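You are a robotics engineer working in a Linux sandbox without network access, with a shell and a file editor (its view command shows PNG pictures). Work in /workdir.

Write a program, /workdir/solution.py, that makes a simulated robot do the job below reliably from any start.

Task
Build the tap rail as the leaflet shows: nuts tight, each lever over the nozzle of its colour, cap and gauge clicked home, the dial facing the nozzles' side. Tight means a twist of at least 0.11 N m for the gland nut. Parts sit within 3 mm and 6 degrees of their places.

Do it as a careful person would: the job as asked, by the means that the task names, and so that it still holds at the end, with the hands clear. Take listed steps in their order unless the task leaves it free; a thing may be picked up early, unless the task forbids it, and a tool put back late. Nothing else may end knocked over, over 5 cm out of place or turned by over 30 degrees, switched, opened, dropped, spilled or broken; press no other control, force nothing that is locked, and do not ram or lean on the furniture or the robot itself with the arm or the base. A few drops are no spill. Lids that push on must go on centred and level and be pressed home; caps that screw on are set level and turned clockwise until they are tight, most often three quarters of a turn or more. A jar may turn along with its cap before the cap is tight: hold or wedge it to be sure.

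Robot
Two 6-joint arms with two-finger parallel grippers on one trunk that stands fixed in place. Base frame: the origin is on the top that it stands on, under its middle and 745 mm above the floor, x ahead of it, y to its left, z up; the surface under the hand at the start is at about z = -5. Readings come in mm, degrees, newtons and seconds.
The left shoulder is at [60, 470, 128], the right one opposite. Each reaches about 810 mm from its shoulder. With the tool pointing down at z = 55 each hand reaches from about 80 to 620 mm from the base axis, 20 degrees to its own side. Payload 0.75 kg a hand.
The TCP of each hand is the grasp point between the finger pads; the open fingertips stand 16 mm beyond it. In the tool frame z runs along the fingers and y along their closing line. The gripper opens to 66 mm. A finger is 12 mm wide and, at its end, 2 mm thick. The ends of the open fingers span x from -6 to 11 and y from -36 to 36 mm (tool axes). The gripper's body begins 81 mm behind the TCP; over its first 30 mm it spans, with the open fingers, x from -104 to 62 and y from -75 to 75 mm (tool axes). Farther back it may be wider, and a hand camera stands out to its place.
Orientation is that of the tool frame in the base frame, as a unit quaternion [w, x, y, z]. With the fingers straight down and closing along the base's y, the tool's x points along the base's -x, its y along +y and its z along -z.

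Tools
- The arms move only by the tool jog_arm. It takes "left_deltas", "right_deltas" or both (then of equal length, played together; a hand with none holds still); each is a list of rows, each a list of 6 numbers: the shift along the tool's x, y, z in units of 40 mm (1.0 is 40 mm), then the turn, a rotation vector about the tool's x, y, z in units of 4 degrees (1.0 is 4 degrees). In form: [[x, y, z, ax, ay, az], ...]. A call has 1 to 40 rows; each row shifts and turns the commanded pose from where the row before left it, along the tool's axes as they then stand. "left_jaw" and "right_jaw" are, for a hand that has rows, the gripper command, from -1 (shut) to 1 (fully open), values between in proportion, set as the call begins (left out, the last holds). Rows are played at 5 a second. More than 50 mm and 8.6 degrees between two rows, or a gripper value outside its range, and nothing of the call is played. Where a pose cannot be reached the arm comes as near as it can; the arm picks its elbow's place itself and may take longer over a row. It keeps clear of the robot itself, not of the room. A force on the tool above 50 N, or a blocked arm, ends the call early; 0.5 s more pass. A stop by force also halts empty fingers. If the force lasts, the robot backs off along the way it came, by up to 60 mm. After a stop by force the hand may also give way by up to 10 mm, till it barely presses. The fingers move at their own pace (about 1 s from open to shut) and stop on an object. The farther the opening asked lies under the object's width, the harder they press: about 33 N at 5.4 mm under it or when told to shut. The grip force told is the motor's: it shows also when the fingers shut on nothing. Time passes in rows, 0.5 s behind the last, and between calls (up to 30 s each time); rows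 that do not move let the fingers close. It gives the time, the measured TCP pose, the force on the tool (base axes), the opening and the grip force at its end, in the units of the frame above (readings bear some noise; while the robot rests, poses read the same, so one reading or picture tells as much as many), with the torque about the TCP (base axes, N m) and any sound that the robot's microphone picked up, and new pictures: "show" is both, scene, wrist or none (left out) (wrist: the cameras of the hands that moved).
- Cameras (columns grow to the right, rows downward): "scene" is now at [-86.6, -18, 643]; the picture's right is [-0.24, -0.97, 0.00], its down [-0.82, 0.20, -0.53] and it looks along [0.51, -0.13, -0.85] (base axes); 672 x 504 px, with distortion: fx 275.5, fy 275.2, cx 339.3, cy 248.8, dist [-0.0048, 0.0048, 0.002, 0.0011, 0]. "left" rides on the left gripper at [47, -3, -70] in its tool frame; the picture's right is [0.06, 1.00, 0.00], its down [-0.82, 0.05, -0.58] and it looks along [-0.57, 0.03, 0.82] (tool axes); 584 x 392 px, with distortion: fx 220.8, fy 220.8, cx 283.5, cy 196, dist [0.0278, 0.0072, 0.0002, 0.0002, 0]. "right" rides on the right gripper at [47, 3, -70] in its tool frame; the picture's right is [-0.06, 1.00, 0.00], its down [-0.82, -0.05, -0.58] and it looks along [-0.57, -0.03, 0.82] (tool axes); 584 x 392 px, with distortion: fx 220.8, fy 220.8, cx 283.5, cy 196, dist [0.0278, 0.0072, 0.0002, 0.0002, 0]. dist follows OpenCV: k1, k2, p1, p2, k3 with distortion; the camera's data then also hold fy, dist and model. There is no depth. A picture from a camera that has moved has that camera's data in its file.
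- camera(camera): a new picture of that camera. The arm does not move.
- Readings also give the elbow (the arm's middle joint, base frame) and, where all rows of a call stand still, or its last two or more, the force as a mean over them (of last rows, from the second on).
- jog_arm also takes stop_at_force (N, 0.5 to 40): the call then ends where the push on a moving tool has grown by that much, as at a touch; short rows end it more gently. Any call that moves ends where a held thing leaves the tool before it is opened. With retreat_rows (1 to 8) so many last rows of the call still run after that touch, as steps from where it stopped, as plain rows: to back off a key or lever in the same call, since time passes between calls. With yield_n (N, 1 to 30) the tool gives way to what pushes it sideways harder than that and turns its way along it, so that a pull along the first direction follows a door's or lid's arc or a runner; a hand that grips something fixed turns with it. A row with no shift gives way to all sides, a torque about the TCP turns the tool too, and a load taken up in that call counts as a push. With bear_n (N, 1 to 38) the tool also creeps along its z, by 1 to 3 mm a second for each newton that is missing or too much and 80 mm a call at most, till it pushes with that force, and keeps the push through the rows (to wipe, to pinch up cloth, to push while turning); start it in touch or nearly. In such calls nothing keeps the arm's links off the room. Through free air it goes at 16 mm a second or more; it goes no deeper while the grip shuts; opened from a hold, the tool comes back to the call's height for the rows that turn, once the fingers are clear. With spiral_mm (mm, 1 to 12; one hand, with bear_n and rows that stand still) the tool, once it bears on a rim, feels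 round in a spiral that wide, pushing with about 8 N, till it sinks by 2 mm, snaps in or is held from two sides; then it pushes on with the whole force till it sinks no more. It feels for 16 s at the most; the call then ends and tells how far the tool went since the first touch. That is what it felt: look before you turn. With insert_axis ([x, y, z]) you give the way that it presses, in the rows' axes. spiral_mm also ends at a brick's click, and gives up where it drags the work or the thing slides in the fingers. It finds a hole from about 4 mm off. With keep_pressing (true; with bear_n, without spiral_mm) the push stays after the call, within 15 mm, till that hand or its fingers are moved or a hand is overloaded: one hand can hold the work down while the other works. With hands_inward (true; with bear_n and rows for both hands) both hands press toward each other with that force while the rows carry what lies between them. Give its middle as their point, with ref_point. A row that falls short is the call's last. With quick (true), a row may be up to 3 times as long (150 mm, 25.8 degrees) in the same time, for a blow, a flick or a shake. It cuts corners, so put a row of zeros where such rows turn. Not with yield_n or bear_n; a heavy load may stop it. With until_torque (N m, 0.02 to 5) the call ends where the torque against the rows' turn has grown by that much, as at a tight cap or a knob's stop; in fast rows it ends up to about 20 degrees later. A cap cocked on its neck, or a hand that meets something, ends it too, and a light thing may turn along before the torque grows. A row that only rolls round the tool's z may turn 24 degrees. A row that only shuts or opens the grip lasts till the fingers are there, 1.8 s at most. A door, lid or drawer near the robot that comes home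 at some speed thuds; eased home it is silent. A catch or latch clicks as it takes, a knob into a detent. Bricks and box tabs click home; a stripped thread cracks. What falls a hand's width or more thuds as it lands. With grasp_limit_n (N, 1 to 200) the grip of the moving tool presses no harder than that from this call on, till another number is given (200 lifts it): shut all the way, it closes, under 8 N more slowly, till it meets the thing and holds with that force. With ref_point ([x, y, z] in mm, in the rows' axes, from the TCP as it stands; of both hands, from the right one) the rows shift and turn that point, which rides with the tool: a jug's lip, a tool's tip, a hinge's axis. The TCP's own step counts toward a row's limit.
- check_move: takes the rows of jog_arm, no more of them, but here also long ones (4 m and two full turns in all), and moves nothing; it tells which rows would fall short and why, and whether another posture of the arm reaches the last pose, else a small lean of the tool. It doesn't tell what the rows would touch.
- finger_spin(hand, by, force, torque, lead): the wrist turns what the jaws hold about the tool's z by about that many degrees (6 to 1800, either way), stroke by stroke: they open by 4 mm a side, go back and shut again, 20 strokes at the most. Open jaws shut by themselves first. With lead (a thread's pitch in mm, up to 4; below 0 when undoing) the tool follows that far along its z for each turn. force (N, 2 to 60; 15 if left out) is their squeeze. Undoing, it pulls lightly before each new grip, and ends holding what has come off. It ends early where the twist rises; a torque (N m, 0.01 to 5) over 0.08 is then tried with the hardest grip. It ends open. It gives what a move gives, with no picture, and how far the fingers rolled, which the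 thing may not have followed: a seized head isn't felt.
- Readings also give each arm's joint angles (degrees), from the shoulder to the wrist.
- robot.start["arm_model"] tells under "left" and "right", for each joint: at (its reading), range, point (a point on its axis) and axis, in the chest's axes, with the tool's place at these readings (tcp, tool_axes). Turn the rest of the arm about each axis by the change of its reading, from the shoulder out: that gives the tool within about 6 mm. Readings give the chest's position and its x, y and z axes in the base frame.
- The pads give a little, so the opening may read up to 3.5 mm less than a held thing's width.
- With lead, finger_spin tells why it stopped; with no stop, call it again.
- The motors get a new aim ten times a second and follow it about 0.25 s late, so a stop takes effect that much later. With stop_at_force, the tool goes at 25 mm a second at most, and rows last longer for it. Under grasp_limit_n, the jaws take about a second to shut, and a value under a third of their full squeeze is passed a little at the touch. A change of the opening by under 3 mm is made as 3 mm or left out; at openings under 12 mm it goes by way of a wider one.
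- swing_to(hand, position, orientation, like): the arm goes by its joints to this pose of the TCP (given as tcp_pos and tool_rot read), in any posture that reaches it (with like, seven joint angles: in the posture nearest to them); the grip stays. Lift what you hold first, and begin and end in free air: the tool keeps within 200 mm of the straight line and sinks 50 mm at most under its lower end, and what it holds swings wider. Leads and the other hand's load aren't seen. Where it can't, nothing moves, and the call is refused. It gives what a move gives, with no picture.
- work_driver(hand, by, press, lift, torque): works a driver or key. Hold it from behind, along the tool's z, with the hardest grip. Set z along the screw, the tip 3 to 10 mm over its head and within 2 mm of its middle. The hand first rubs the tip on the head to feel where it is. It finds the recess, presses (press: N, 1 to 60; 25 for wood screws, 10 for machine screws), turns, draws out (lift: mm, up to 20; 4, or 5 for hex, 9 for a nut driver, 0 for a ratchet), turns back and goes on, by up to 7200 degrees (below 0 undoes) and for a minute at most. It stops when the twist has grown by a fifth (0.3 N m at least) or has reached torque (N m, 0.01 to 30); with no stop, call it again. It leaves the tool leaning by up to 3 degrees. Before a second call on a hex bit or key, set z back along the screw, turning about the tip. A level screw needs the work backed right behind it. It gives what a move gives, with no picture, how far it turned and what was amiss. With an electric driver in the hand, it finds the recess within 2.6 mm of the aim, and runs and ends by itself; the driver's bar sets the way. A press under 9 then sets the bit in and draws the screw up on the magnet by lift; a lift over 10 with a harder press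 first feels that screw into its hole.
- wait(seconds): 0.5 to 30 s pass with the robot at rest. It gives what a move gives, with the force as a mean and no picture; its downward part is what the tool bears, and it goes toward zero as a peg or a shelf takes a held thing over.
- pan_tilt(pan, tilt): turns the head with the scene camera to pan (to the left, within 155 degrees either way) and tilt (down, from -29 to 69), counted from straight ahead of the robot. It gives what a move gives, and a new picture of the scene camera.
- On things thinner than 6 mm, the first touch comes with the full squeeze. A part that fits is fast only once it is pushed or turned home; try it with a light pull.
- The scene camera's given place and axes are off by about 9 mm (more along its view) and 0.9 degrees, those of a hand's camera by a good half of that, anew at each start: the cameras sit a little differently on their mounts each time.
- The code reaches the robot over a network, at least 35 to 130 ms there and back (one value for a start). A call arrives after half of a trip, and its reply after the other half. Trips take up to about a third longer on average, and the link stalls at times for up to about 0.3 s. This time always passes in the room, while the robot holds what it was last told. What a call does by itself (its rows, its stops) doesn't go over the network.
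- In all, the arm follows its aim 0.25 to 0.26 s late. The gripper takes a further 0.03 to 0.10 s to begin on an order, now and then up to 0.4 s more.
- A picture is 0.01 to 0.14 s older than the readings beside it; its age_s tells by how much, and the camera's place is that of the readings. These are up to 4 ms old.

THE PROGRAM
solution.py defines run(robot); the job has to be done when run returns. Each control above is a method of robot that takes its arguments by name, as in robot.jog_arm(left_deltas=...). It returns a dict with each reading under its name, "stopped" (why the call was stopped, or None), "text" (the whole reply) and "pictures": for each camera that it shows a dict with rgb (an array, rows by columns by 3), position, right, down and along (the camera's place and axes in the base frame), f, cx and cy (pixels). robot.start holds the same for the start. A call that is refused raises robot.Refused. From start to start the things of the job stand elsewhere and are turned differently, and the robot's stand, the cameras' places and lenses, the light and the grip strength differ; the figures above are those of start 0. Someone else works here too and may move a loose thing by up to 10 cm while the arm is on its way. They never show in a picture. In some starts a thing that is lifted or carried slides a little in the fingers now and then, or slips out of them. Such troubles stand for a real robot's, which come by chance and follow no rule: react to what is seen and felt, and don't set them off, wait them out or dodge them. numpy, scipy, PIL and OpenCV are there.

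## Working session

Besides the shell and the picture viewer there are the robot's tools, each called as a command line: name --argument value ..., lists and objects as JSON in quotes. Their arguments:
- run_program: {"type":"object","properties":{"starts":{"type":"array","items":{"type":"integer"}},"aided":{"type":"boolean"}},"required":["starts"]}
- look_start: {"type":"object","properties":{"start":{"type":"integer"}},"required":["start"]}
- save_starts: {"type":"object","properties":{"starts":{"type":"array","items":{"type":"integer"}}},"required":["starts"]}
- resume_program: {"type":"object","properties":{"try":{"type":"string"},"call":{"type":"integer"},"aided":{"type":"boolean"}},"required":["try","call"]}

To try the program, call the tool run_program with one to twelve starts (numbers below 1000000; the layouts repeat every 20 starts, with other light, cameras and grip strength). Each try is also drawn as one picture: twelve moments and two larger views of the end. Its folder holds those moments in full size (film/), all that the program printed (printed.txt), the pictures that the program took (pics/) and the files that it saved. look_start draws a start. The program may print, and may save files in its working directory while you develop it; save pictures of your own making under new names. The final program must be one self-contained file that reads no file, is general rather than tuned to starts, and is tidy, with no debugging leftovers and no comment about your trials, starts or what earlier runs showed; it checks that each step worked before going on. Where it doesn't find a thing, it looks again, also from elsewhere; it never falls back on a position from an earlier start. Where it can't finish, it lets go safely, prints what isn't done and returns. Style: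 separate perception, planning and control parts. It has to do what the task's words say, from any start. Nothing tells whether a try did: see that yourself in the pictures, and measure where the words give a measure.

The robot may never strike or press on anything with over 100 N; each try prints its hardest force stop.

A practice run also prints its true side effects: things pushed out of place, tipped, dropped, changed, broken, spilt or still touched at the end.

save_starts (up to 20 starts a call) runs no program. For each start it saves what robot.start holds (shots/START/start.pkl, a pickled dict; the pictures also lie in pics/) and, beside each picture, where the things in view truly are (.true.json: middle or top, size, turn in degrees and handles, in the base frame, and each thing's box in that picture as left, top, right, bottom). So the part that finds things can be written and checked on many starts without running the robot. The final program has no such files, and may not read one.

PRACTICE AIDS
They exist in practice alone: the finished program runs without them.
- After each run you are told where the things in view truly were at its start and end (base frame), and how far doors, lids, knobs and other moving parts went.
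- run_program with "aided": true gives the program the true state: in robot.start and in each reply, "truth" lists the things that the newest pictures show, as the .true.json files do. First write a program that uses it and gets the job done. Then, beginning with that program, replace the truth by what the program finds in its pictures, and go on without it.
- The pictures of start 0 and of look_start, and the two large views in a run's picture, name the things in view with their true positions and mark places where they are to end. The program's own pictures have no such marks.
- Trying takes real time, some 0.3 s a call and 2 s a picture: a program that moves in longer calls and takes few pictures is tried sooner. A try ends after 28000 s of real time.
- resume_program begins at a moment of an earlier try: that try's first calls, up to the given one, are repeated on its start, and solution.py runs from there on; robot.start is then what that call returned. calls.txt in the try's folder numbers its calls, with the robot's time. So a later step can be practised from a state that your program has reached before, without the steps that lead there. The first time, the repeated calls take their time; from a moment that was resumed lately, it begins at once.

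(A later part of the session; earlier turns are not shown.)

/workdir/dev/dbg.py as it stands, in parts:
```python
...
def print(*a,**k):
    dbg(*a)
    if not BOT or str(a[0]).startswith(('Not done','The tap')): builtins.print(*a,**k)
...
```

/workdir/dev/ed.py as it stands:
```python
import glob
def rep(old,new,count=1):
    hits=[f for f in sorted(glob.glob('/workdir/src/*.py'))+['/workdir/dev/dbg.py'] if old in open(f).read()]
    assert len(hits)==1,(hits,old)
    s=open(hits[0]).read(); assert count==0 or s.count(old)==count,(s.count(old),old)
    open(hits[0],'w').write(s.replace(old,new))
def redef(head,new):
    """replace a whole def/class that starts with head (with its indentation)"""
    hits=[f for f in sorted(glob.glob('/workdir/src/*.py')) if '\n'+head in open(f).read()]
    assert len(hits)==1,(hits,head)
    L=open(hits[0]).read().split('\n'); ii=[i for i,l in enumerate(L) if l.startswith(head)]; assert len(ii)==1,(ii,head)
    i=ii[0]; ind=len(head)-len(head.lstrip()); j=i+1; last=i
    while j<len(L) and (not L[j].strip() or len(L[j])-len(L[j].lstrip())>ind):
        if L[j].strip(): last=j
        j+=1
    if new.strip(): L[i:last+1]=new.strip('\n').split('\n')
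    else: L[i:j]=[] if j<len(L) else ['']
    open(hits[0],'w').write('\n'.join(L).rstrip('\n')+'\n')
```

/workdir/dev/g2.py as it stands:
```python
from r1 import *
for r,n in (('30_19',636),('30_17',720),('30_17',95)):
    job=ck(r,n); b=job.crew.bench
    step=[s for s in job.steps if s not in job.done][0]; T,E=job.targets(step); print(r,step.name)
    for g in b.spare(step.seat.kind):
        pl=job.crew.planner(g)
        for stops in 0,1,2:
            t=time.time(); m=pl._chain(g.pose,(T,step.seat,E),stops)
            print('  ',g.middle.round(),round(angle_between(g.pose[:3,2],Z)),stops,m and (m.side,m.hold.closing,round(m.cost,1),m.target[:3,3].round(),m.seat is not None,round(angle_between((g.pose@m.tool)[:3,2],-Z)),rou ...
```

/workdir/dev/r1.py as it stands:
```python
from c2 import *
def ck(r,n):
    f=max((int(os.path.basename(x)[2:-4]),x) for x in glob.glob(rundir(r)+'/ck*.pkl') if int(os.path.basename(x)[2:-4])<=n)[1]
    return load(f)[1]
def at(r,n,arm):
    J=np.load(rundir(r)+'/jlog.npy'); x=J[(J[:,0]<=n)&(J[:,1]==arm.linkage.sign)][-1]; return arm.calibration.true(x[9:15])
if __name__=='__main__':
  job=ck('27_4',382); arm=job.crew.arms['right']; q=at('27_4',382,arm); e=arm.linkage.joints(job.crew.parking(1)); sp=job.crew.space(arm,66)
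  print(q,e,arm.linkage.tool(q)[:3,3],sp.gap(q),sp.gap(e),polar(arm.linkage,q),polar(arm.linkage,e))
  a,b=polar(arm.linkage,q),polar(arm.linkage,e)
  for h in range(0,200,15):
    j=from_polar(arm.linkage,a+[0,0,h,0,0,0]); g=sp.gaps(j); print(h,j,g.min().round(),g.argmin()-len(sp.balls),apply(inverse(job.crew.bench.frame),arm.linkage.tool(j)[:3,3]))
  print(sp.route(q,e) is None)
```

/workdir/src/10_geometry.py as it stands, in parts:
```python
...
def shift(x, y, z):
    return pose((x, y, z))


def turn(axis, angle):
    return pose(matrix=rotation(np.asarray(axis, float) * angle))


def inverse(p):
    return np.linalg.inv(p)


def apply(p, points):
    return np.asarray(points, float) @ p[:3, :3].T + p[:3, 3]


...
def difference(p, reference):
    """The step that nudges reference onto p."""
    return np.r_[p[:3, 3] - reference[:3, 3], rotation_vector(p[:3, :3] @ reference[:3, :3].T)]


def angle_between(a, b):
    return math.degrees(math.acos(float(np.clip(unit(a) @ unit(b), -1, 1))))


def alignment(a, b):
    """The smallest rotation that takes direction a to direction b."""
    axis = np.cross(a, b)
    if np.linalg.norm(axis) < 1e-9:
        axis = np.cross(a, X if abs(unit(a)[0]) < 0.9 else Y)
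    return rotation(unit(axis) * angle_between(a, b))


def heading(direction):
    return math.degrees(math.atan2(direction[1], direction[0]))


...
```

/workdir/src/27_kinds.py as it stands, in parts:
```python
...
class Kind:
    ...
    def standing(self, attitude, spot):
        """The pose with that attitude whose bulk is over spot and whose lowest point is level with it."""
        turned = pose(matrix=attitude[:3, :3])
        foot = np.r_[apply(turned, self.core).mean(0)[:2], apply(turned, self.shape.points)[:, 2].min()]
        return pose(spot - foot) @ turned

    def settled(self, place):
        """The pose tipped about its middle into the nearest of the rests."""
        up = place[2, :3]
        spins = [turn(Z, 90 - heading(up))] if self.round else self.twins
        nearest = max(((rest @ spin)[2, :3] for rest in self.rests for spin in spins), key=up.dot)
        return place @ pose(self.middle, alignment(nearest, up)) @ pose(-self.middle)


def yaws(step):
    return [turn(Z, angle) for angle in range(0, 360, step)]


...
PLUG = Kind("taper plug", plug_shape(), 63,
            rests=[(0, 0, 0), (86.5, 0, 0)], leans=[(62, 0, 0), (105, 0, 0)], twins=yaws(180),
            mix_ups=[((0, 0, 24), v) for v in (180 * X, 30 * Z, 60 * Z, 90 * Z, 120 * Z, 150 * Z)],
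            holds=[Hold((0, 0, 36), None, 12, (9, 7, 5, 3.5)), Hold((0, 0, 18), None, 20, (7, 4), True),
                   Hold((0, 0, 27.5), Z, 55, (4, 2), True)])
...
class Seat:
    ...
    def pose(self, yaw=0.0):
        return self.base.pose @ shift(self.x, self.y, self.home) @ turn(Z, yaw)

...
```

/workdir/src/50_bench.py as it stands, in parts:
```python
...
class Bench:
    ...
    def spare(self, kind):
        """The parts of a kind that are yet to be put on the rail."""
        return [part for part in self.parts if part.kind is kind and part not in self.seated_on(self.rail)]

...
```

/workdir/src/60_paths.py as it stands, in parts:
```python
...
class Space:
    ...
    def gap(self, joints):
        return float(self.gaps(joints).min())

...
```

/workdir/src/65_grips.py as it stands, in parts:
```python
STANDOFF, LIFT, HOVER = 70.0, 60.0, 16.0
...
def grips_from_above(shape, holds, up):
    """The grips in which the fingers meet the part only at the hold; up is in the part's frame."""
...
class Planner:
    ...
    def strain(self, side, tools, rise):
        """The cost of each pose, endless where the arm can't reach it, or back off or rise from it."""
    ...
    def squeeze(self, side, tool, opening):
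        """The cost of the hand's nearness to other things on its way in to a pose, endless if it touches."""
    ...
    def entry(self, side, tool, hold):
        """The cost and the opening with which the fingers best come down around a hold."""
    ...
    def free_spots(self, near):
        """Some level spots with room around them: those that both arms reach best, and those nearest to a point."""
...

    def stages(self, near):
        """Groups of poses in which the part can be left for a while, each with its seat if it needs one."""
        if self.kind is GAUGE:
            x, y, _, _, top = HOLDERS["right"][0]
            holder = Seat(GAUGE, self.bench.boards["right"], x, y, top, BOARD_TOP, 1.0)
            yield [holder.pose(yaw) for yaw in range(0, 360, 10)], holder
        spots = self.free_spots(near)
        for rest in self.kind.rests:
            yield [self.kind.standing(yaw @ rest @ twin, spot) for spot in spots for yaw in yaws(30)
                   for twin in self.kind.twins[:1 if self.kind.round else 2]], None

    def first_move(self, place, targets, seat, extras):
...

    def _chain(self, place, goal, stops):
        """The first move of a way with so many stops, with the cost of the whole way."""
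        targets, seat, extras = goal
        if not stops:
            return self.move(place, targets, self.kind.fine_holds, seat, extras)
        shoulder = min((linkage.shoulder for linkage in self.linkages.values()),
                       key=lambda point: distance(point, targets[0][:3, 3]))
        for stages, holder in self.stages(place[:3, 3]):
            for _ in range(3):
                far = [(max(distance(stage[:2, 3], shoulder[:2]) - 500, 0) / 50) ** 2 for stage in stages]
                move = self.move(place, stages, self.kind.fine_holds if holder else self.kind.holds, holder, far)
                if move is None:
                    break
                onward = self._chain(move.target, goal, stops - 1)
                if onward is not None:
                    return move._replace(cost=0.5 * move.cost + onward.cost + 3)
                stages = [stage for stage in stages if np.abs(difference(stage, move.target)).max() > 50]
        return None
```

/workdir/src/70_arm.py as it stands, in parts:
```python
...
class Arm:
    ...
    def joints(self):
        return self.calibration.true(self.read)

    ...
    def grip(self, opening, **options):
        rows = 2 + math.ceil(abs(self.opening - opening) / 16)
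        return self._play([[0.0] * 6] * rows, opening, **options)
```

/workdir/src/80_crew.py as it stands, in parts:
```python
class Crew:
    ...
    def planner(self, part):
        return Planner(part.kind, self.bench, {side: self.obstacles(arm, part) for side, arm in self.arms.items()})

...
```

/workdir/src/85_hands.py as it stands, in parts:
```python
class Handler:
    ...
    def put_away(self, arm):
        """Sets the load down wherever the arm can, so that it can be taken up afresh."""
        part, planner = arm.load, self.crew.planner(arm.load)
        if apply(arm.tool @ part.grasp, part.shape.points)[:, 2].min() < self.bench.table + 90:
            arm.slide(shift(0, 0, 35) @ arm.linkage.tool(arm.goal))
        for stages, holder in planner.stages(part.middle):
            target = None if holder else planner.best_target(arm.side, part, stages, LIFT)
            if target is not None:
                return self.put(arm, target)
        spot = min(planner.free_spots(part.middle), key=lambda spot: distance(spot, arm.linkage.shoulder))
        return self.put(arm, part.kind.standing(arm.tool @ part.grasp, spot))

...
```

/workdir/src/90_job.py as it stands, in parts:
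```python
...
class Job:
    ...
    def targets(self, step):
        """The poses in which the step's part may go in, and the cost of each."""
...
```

```bash
cd /workdir/dev && cat > e6.py <<'E'
from ed import *
rep("""        for rest in self.kind.rests:
            yield [self.kind.standing(yaw @ rest @ twin, spot) for spot in spots for yaw in yaws(30)
                   for twin in self.kind.twins[:1 if self.kind.round else 2]], None
""","""        for rest, twin in itertools.product(self.kind.rests if spots else [], self.kind.twins[:2 - self.kind.round]):
            yield [self.kind.standing(yaw @ rest @ twin, spot) for spot in spots for yaw in yaws(30)], None

    def outlook(self, stages, targets, extras):
        \"\"\"Roughly what it costs to go on to any of the targets from each of a group of stages.\"\"\"
        grips = grips_from_above(self.kind.shape, self.kind.fine_holds, stages[0][2, :3])
        tools, costs = np.reshape([grip.tools[0] for grip in grips], (-1, 4, 4)), []
        for side in self.linkages:
            starts, ends = (self.strain(side, np.array(places)[:, None] @ tools, LIFT) for places in (stages, targets))
            costs.append((starts + (1.5 * ends + np.reshape(extras, (-1, 1))).min(0)).min(1, initial=30))
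        return np.min(costs, axis=0)
""")
redef("    def _chain(",'''
    def _chain(self, place, goal, stops):
        """The first move of the best way with so many stops, with the cost of the whole way."""
        (targets, seat, extras), moves = goal, []
        if not stops:
            return self.move(place, targets, self.kind.fine_holds, seat, extras)
        for stages, holder in self.stages(place[:3, 3]):
            ahead = self.outlook(stages, targets, extras)
            for _ in range(3):
                move = self.move(place, stages, self.kind.fine_holds if holder else self.kind.holds, holder, ahead)
                if move is None:
                    break
                onward = self._chain(move.target, goal, stops - 1)
                if onward is not None:
                    moves.append(move._replace(cost=(move.cost + onward.cost) / 2 + 3))
                    break
                ahead[[np.abs(difference(stage, move.target)).max() < 50 for stage in stages]] = np.inf
        return min(moves, key=lambda move: move.cost, default=None)
''')
E
PYTHONPATH=. python3 e6.py; python g2.py
```

```text
30_19 pressure gauge, clicked home
   [ 460. -320.   10.] 90 0 None 0.1
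   [ 460. -320.   10.] 90 1 ('right', array([0.5 , 0.  , 0.87]), np.float64(14.4), array([ 163., -147.,    1.]), False, 5, 5) 1.5
   [ 460. -320.   10.] 90 2 ('right', array([0.5 , 0.  , 0.87]), np.float64(13.5), array([ 163., -147.,    1.]), False, 5, 5) 2.7
30_17 pressure gauge, clicked home
   [ 312. -349.   14.] 89 0 ('right', array([1., 0., 0.]), np.float64(9.2), array([153.,  44.,  22.]), True, 54, 35) 0.1
   [ 312. -349.   14.] 89 1 ('right', array([1., 0., 0.]), np.float64(7.0), array([ 358., -302.,    2.]), True, 54, 35) 1.5
   [ 312. -349.   14.] 89 2 ('right', array([1., 0., 0.]), np.float64(8.5), array([ 358., -302.,    2.]), True, 54, 35) 4.5
30_17 plug of the blue tap
   [408. 223.  -0.] 87 0 ('left', None, np.float64(21.1), array([205.,  29.,  21.]), True, 16, 80) 0.3
   [408. 223.  -0.] 87 1 None 2.8
   [408. 223.  -0.] 87 2 None 1.2
```

```bash
cd /workdir/dev && cat > g3.py <<'E'
from r1 import *
job=ck('30_17',95); b=job.crew.bench
step=[s for s in job.steps if s not in job.done][0]; T,E=job.targets(step)
g=b.spare(PLUG)[0]; pl=job.crew.planner(g)
print(g.pose, b.table, apply(inverse(b.boards['left'].pose),[g.pose[:3,3],apply(g.pose,(0,0,55))]))
grips=grips_from_above(PLUG.shape,PLUG.holds,g.pose[2,:3]); print(len(grips))
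for gr in grips:
    c=pl.strain('left',(g.pose@gr.tools[0])[None],LIFT)[0]
    if c<np.inf:
        e=[pl.entry('left',g.pose@t,gr.hold)[0] for t in gr.tools]
        if min(e)<np.inf: print(gr.hold.point,round(angle_between((g.pose@gr.tools[0])[:3,2],-Z)),round(c,1),np.round(e,1))
for stages,h in pl.stages(g.pose[:3,3]):
    a=pl.outlook(stages,T,E); print(len(stages),a.min(),pl.move(g.pose,stages,PLUG.holds,None,a))
print(pl.free_spots(g.middle))
E
python g3.py | tail -32 | cut -c1-200
```

```text
(0, 0, 18) 28 1.3 [inf 0.2]
(0, 0, 18) 33 1.8 [inf 0.3]
(0, 0, 18) 38 2.4 [inf 0.3]
(0, 0, 18) 43 3.0 [inf 0.4]
(0, 0, 18) 43 3.0 [inf 0.4]
(0, 0, 18) 38 2.4 [inf 0.3]
(0, 0, 18) 33 1.8 [inf 0.3]
(0, 0, 18) 28 1.3 [inf 0.2]
(0, 0, 18) 23 0.9 [inf 0.1]
(0, 0, 18) 18 0.5 [inf 0.1]
(0, 0, 18) 13 0.3 [inf  0.]
(0, 0, 18) 2 0.0 [1.1 0. ]
(0, 0, 27.5) 55 4.9 [inf 0.4]
(0, 0, 27.5) 50 4.1 [inf 0.3]
(0, 0, 27.5) 45 3.3 [inf 0.2]
(0, 0, 27.5) 40 2.6 [inf 0.2]
(0, 0, 27.5) 35 2.0 [inf 0.1]
(0, 0, 27.5) 30 1.5 [inf 0.1]
(0, 0, 27.5) 25 1.1 [1.8 0.1]
(0, 0, 27.5) 20 0.7 [0.2 0. ]
(0, 0, 27.5) 15 0.4 [0.2 0. ]
(0, 0, 27.5) 10 0.2 [0.3 0.1]
(0, 0, 27.5) 15 0.4 [0.2 0. ]
(0, 0, 27.5) 20 0.7 [0.2 0. ]
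(0, 0, 27.5) 25 1.1 [1.8 0.1]
(0, 0, 27.5) 30 1.5 [inf 0.1]
(0, 0, 27.5) 35 2.0 [inf 0.1]
(0, 0, 27.5) 40 2.6 [inf 0.2]
(0, 0, 27.5) 45 3.3 [inf 0.2]
120 0.0 None
120 7.183599999999999 None
[array([139.44, -56.28,  -8.49]), array([102.42, -99.05,  -8.49]), array([182.21, -93.3 ,  -8.49]), array([242.06, -88.99,  -8.49]), array([ 86.62, 120.39,  -8.49]), array([  65.39, -141.81,   -8.49])
```

```bash
cd /workdir/dev && cat >> g3.py <<'E'
for stages,h in pl.stages(g.pose[:3,3]):
  for gr in grips:
    if round(angle_between((g.pose@gr.tools[0])[:3,2],-Z))<3:
      t=gr.tools[-1]; s=pl.strain('left',np.array(stages)@t,LIFT); print(gr.hold.point,np.isfinite(s).sum(),[(stages[k][:3,3].round(),pl.squeeze('left',shift(0,0,1)@stages[k]@t,gr.hold.width+10),round(pl.spaces['left',gr.hold.width+10].gap(pl.linkages['left'].joints(shift(0,0,1)@stages[k]@t)),1)) for k in np.argsort(s)[:2]])
print(np.round(pl.free_spots(g.middle)))
E
python g3.py | tail -22 | cut -c1-200
```

```text
(0, 0, 27.5) 45 3.3 [inf 0.2]
120 0.0 None
120 7.183599999999999 None
[array([139.44, -56.28,  -8.49]), array([102.42, -99.05,  -8.49]), array([182.21, -93.3 ,  -8.49]), array([242.06, -88.99,  -8.49]), array([ 86.62, 120.39,  -8.49]), array([  65.39, -141.81,   -8.49])
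(0, 0, 36) 29 [(array([139., -56.,  -8.]), inf, -60.8), (array([102., -99.,  -8.]), inf, -46.2)]
(0, 0, 36) 31 [(array([139., -56.,  -8.]), inf, -61.4), (array([102., -99.,  -8.]), inf, -61.4)]
(0, 0, 18) 27 [(array([139., -56.,  -8.]), inf, -49.4), (array([182., -93.,  -8.]), inf, -52.7)]
(0, 0, 18) 28 [(array([139., -56.,  -8.]), inf, -70.0), (array([182., -93.,  -8.]), inf, -70.0)]
(0, 0, 36) 27 [(array([ 78., 135.,  -0.]), inf, -61.1), (array([ 72., 129.,  -0.]), inf, -61.1)]
(0, 0, 36) 27 [(array([ 78., 135.,  -0.]), inf, -60.8), (array([ 72., 129.,  -0.]), inf, -60.8)]
(0, 0, 18) 26 [(array([131., -71.,  -0.]), inf, -60.0), (array([ 72., 129.,  -0.]), inf, -60.0)]
(0, 0, 18) 26 [(array([131., -71.,  -0.]), inf, -59.7), (array([ 72., 129.,  -0.]), inf, -59.7)]
[[ 139.  -56.   -8.]
 [ 102.  -99.   -8.]
 [ 182.  -93.   -8.]
 [ 242.  -89.   -8.]
 [  87.  120.   -8.]
 [  65. -142.   -8.]
 [ 145. -136.   -8.]
 [ 417.  264.   -8.]
 [ 454.  307.   -8.]
 [ 369.  101.   -8.]]
```

```bash
cd /workdir/dev && cat > e7.py <<'E'
from ed import *
redef("    def settled(",'''
    def attitudes(self, place):
        """The rests with each side down that there is; a round part keeps down the side that it has."""
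        spins = [turn(Z, 90 - heading(place[2, :3]))] if self.round else self.twins
        return [rest @ spin for rest in self.rests for spin in spins]

    def settled(self, place):
        """The pose tipped about its middle into the nearest of the rests."""
        nearest = max((attitude[2, :3] for attitude in self.attitudes(place)), key=place[2, :3].dot)
        return place @ pose(self.middle, alignment(nearest, place[2, :3])) @ pose(-self.middle)
''')
rep("    def stages(self, near):","    def stages(self, place):")
rep("""        spots = self.free_spots(near)
        for rest, twin in itertools.product(self.kind.rests if spots else [], self.kind.twins[:2 - self.kind.round]):
            yield [self.kind.standing(yaw @ rest @ twin, spot) for spot in spots for yaw in yaws(30)], None
""","""        spots = self.free_spots(place[:3, 3])
        for attitude in self.kind.attitudes(place) if spots else []:
            yield [self.kind.standing(yaw @ attitude, spot) for spot in spots for yaw in yaws(30)], None
""")
rep("self.stages(place[:3, 3])","self.stages(place)")
rep("planner.stages(part.middle)","planner.stages(arm.tool @ part.grasp)")
E
PYTHONPATH=. python3 e7.py; python g2.py | tail -3; cat ../src/40_view.py | sed -n '150,260p'
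```

```text
   [408. 223.  -0.] 87 0 ('left', None, np.float64(21.1), array([205.,  29.,  21.]), True, 16, 80) 0.3
   [408. 223.  -0.] 87 1 ('left', None, np.float64(12.6), array([454., 291.,  -0.]), False, 8, 9) 2.3
   [408. 223.  -0.] 87 2 ('left', None, np.float64(11.9), array([454., 291.,  -0.]), False, 8, 9) 2.4

def spread(sigmas, frame=np.eye(4)):
    """Information matrix of a pose known to these sigmas (3 shifts, 3 turns) along a frame's axes."""
    axes = np.kron(np.eye(2), frame[:3, :3])
    return axes @ np.diag(1 / np.square(np.array(sigmas, float))) @ axes.T


def fit(shape, views, start, prior, reaches=NEAR, clutter=None, anchor=None):
    """Moves the shape from start till its edges lie on those in the views.

    prior is the information with which the shape is held at anchor (start if left out).
    The support is the share of the visible outline that then has an edge under it.
    """
    place, anchor = start, start if anchor is None else anchor
    for reach in reaches:
        parts = [match_edges(shape, place, view, reach, clutter) for view in views]
        edges = Edges(*(np.concatenate(column) for column in zip(*parts)))
        pull, step = prior @ difference(place, anchor), np.zeros(6)
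        scale = 0.3 * reach
        for _ in range(4):
            miss = edges.offset - edges.jacobian @ step
            weight = edges.trust * edges.length / 8 / (scale ** 2 + miss ** 2)
            information = edges.jacobian.T @ (weight[:, None] * edges.jacobian)
            step = np.linalg.solve(information + prior, edges.jacobian.T @ (weight * edges.offset) - pull)
        place = nudge(place, step)
    agree = edges.trust * np.clip(2 - 1.6 * np.abs(edges.offset - edges.jacobian @ step), 0, 1)
    length = edges.length.sum()
    return Fit(place, float(agree @ edges.length / max(length, 1.0)), float(length), information)


def anchored(view, known):
    """The view with its camera's pose corrected by the known things that it shows."""
    seen = Shape().add(known, inverse(view.pose))
    found = fit(seen, [view], view.pose, spread([1.5, 1.5, 1.5, 0.4, 0.4, 0.4]))
    return view.seen_from(view.pose @ inverse(found.pose) @ view.pose)


def mask_fingers(view, tool, opening):
    """Marks what the fingers may cover in a hand's view."""
    mask = np.zeros(view.covered.shape, np.uint8)
    for side in (1, -1):
        outer, front, back, inner = view.project(apply(tool, finger_corners(opening, side)))
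        below = back + (inner - back) * 4
        beside = outer + (side * 2000, -60)
        polygon = [outer, front, back, below, (beside[0], below[1]), beside]
        cv2.fillPoly(mask, [np.rint(polygon).astype(np.int32)], 1)
    view.covered |= cv2.dilate(mask, np.ones((7, 7), np.uint8)) > 0
    view.closing_line, view.half_gap = (inverse(tool) @ view.pose)[1], opening / 2 + 0.5


class EdgeMap:
    """For each of eight directions, how surely an edge runs that way near each pixel."""

    def __init__(self, view, tolerance):
        dx, dy = (cv2.Sobel(view.image, cv2.CV_32F, *d) / 8 for d in ((1, 0), (0, 1)))
        doubled = (dx * dx - dy * dy).sum(2) + 2j * (dx * dy).sum(2)
        size = np.sqrt(np.abs(doubled)).astype(np.float32)
        crest = size > 0.6 * cv2.dilate(size, np.ones((3, 3), np.uint8))
        self.contrast = size / view.grain(view.image) * crest * ~view.covered
        self.direction = doubled / (np.abs(doubled) + 1e-6)
        strength = np.clip((self.contrast - 1.2) / 3, 0, 1)
        disc = cv2.getStructuringElement(cv2.MORPH_ELLIPSE, (2 * tolerance + 1,) * 2)
        layers = []
        for k in range(8):
            agree = np.cos(np.angle(doubled) - k * np.pi / 4).clip(0) ** 3
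            layer = cv2.dilate((strength * agree).astype(np.float32), disc)
            layers.append(cv2.GaussianBlur(layer, (0, 0), 0.4 + 0.5 * tolerance))
        layers = np.array(layers)
        self.layers = (layers - 0.5 * layers.mean(0)) * ~view.covered

    def sweep(self, view, shape, place, shifts, most=150):
        """For the shape at each of these shifts from place: edge found, and outline in view (px)."""
        eye = apply(inverse(place), view.eye)
        points, steps, _ = shape.outline(eye)
        keep = np.flatnonzero(~shape.hides(points, eye))
        stride = math.ceil(len(keep) / most)
        points, steps = apply(place, points[keep[::stride]]), steps[keep[::stride]] @ place[:3, :3].T
        step = view.project(points + steps / 2) - view.project(points - steps / 2)
        layer = np.rint(np.arctan2(step[:, 0], -step[:, 1]) * 8 / np.pi).astype(int) % 8
        x, y, z = (view.local(points).T.astype(np.float32)[:, None]
                   + (shifts @ view.pose[:3, :3]).T.astype(np.float32)[..., None])
        index = view.index(*view.through_lens(x, y, z))
        weight = np.minimum(np.linalg.norm(step, axis=1), 6.0) * stride
        return self.layers.take(index + layer * view.covered.size) @ weight, ~view.covered.take(index) @ weight


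def grid(half_x, half_y, step):
    """Level shifts that cover a rectangle."""
    xs, ys = (np.arange(-(half // step), half // step + 1) * step for half in (half_x, half_y))
    return np.array([(x, y, 0.0) for x in xs for y in ys])


def likely_places(shape, views, places, shifts, count, slack=1.8, apart=8.0):
    """The best poses among all the places under all the shifts, by the edges that they explain."""
    maps = [view.edges(round(np.clip(slack * view.focal[0] / distance(view.eye, places[0][:3, 3]), 1, 3)))
            for view in views]
    found = []
    for place in places:
        edge, outline = np.sum([m.sweep(view, shape, place, shifts) for m, view in zip(maps, views)], axis=0)
        score = edge / (outline + 0.25 * outline.max() + 1)
        for _ in range(min(count, 3)):
            best = score.argmax()
            found.append((score[best], pose(shifts[best]) @ place))
            score[np.linalg.norm(shifts - shifts[best], axis=1) < apart] = -1
    chosen = []
    for _, place in sorted(found, key=lambda item: -item[0]):
        if all(np.abs(difference(place, other)).max() > apart for other in chosen):
            chosen.append(place)
            if len(chosen) == count:
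                break
    return chosen
```

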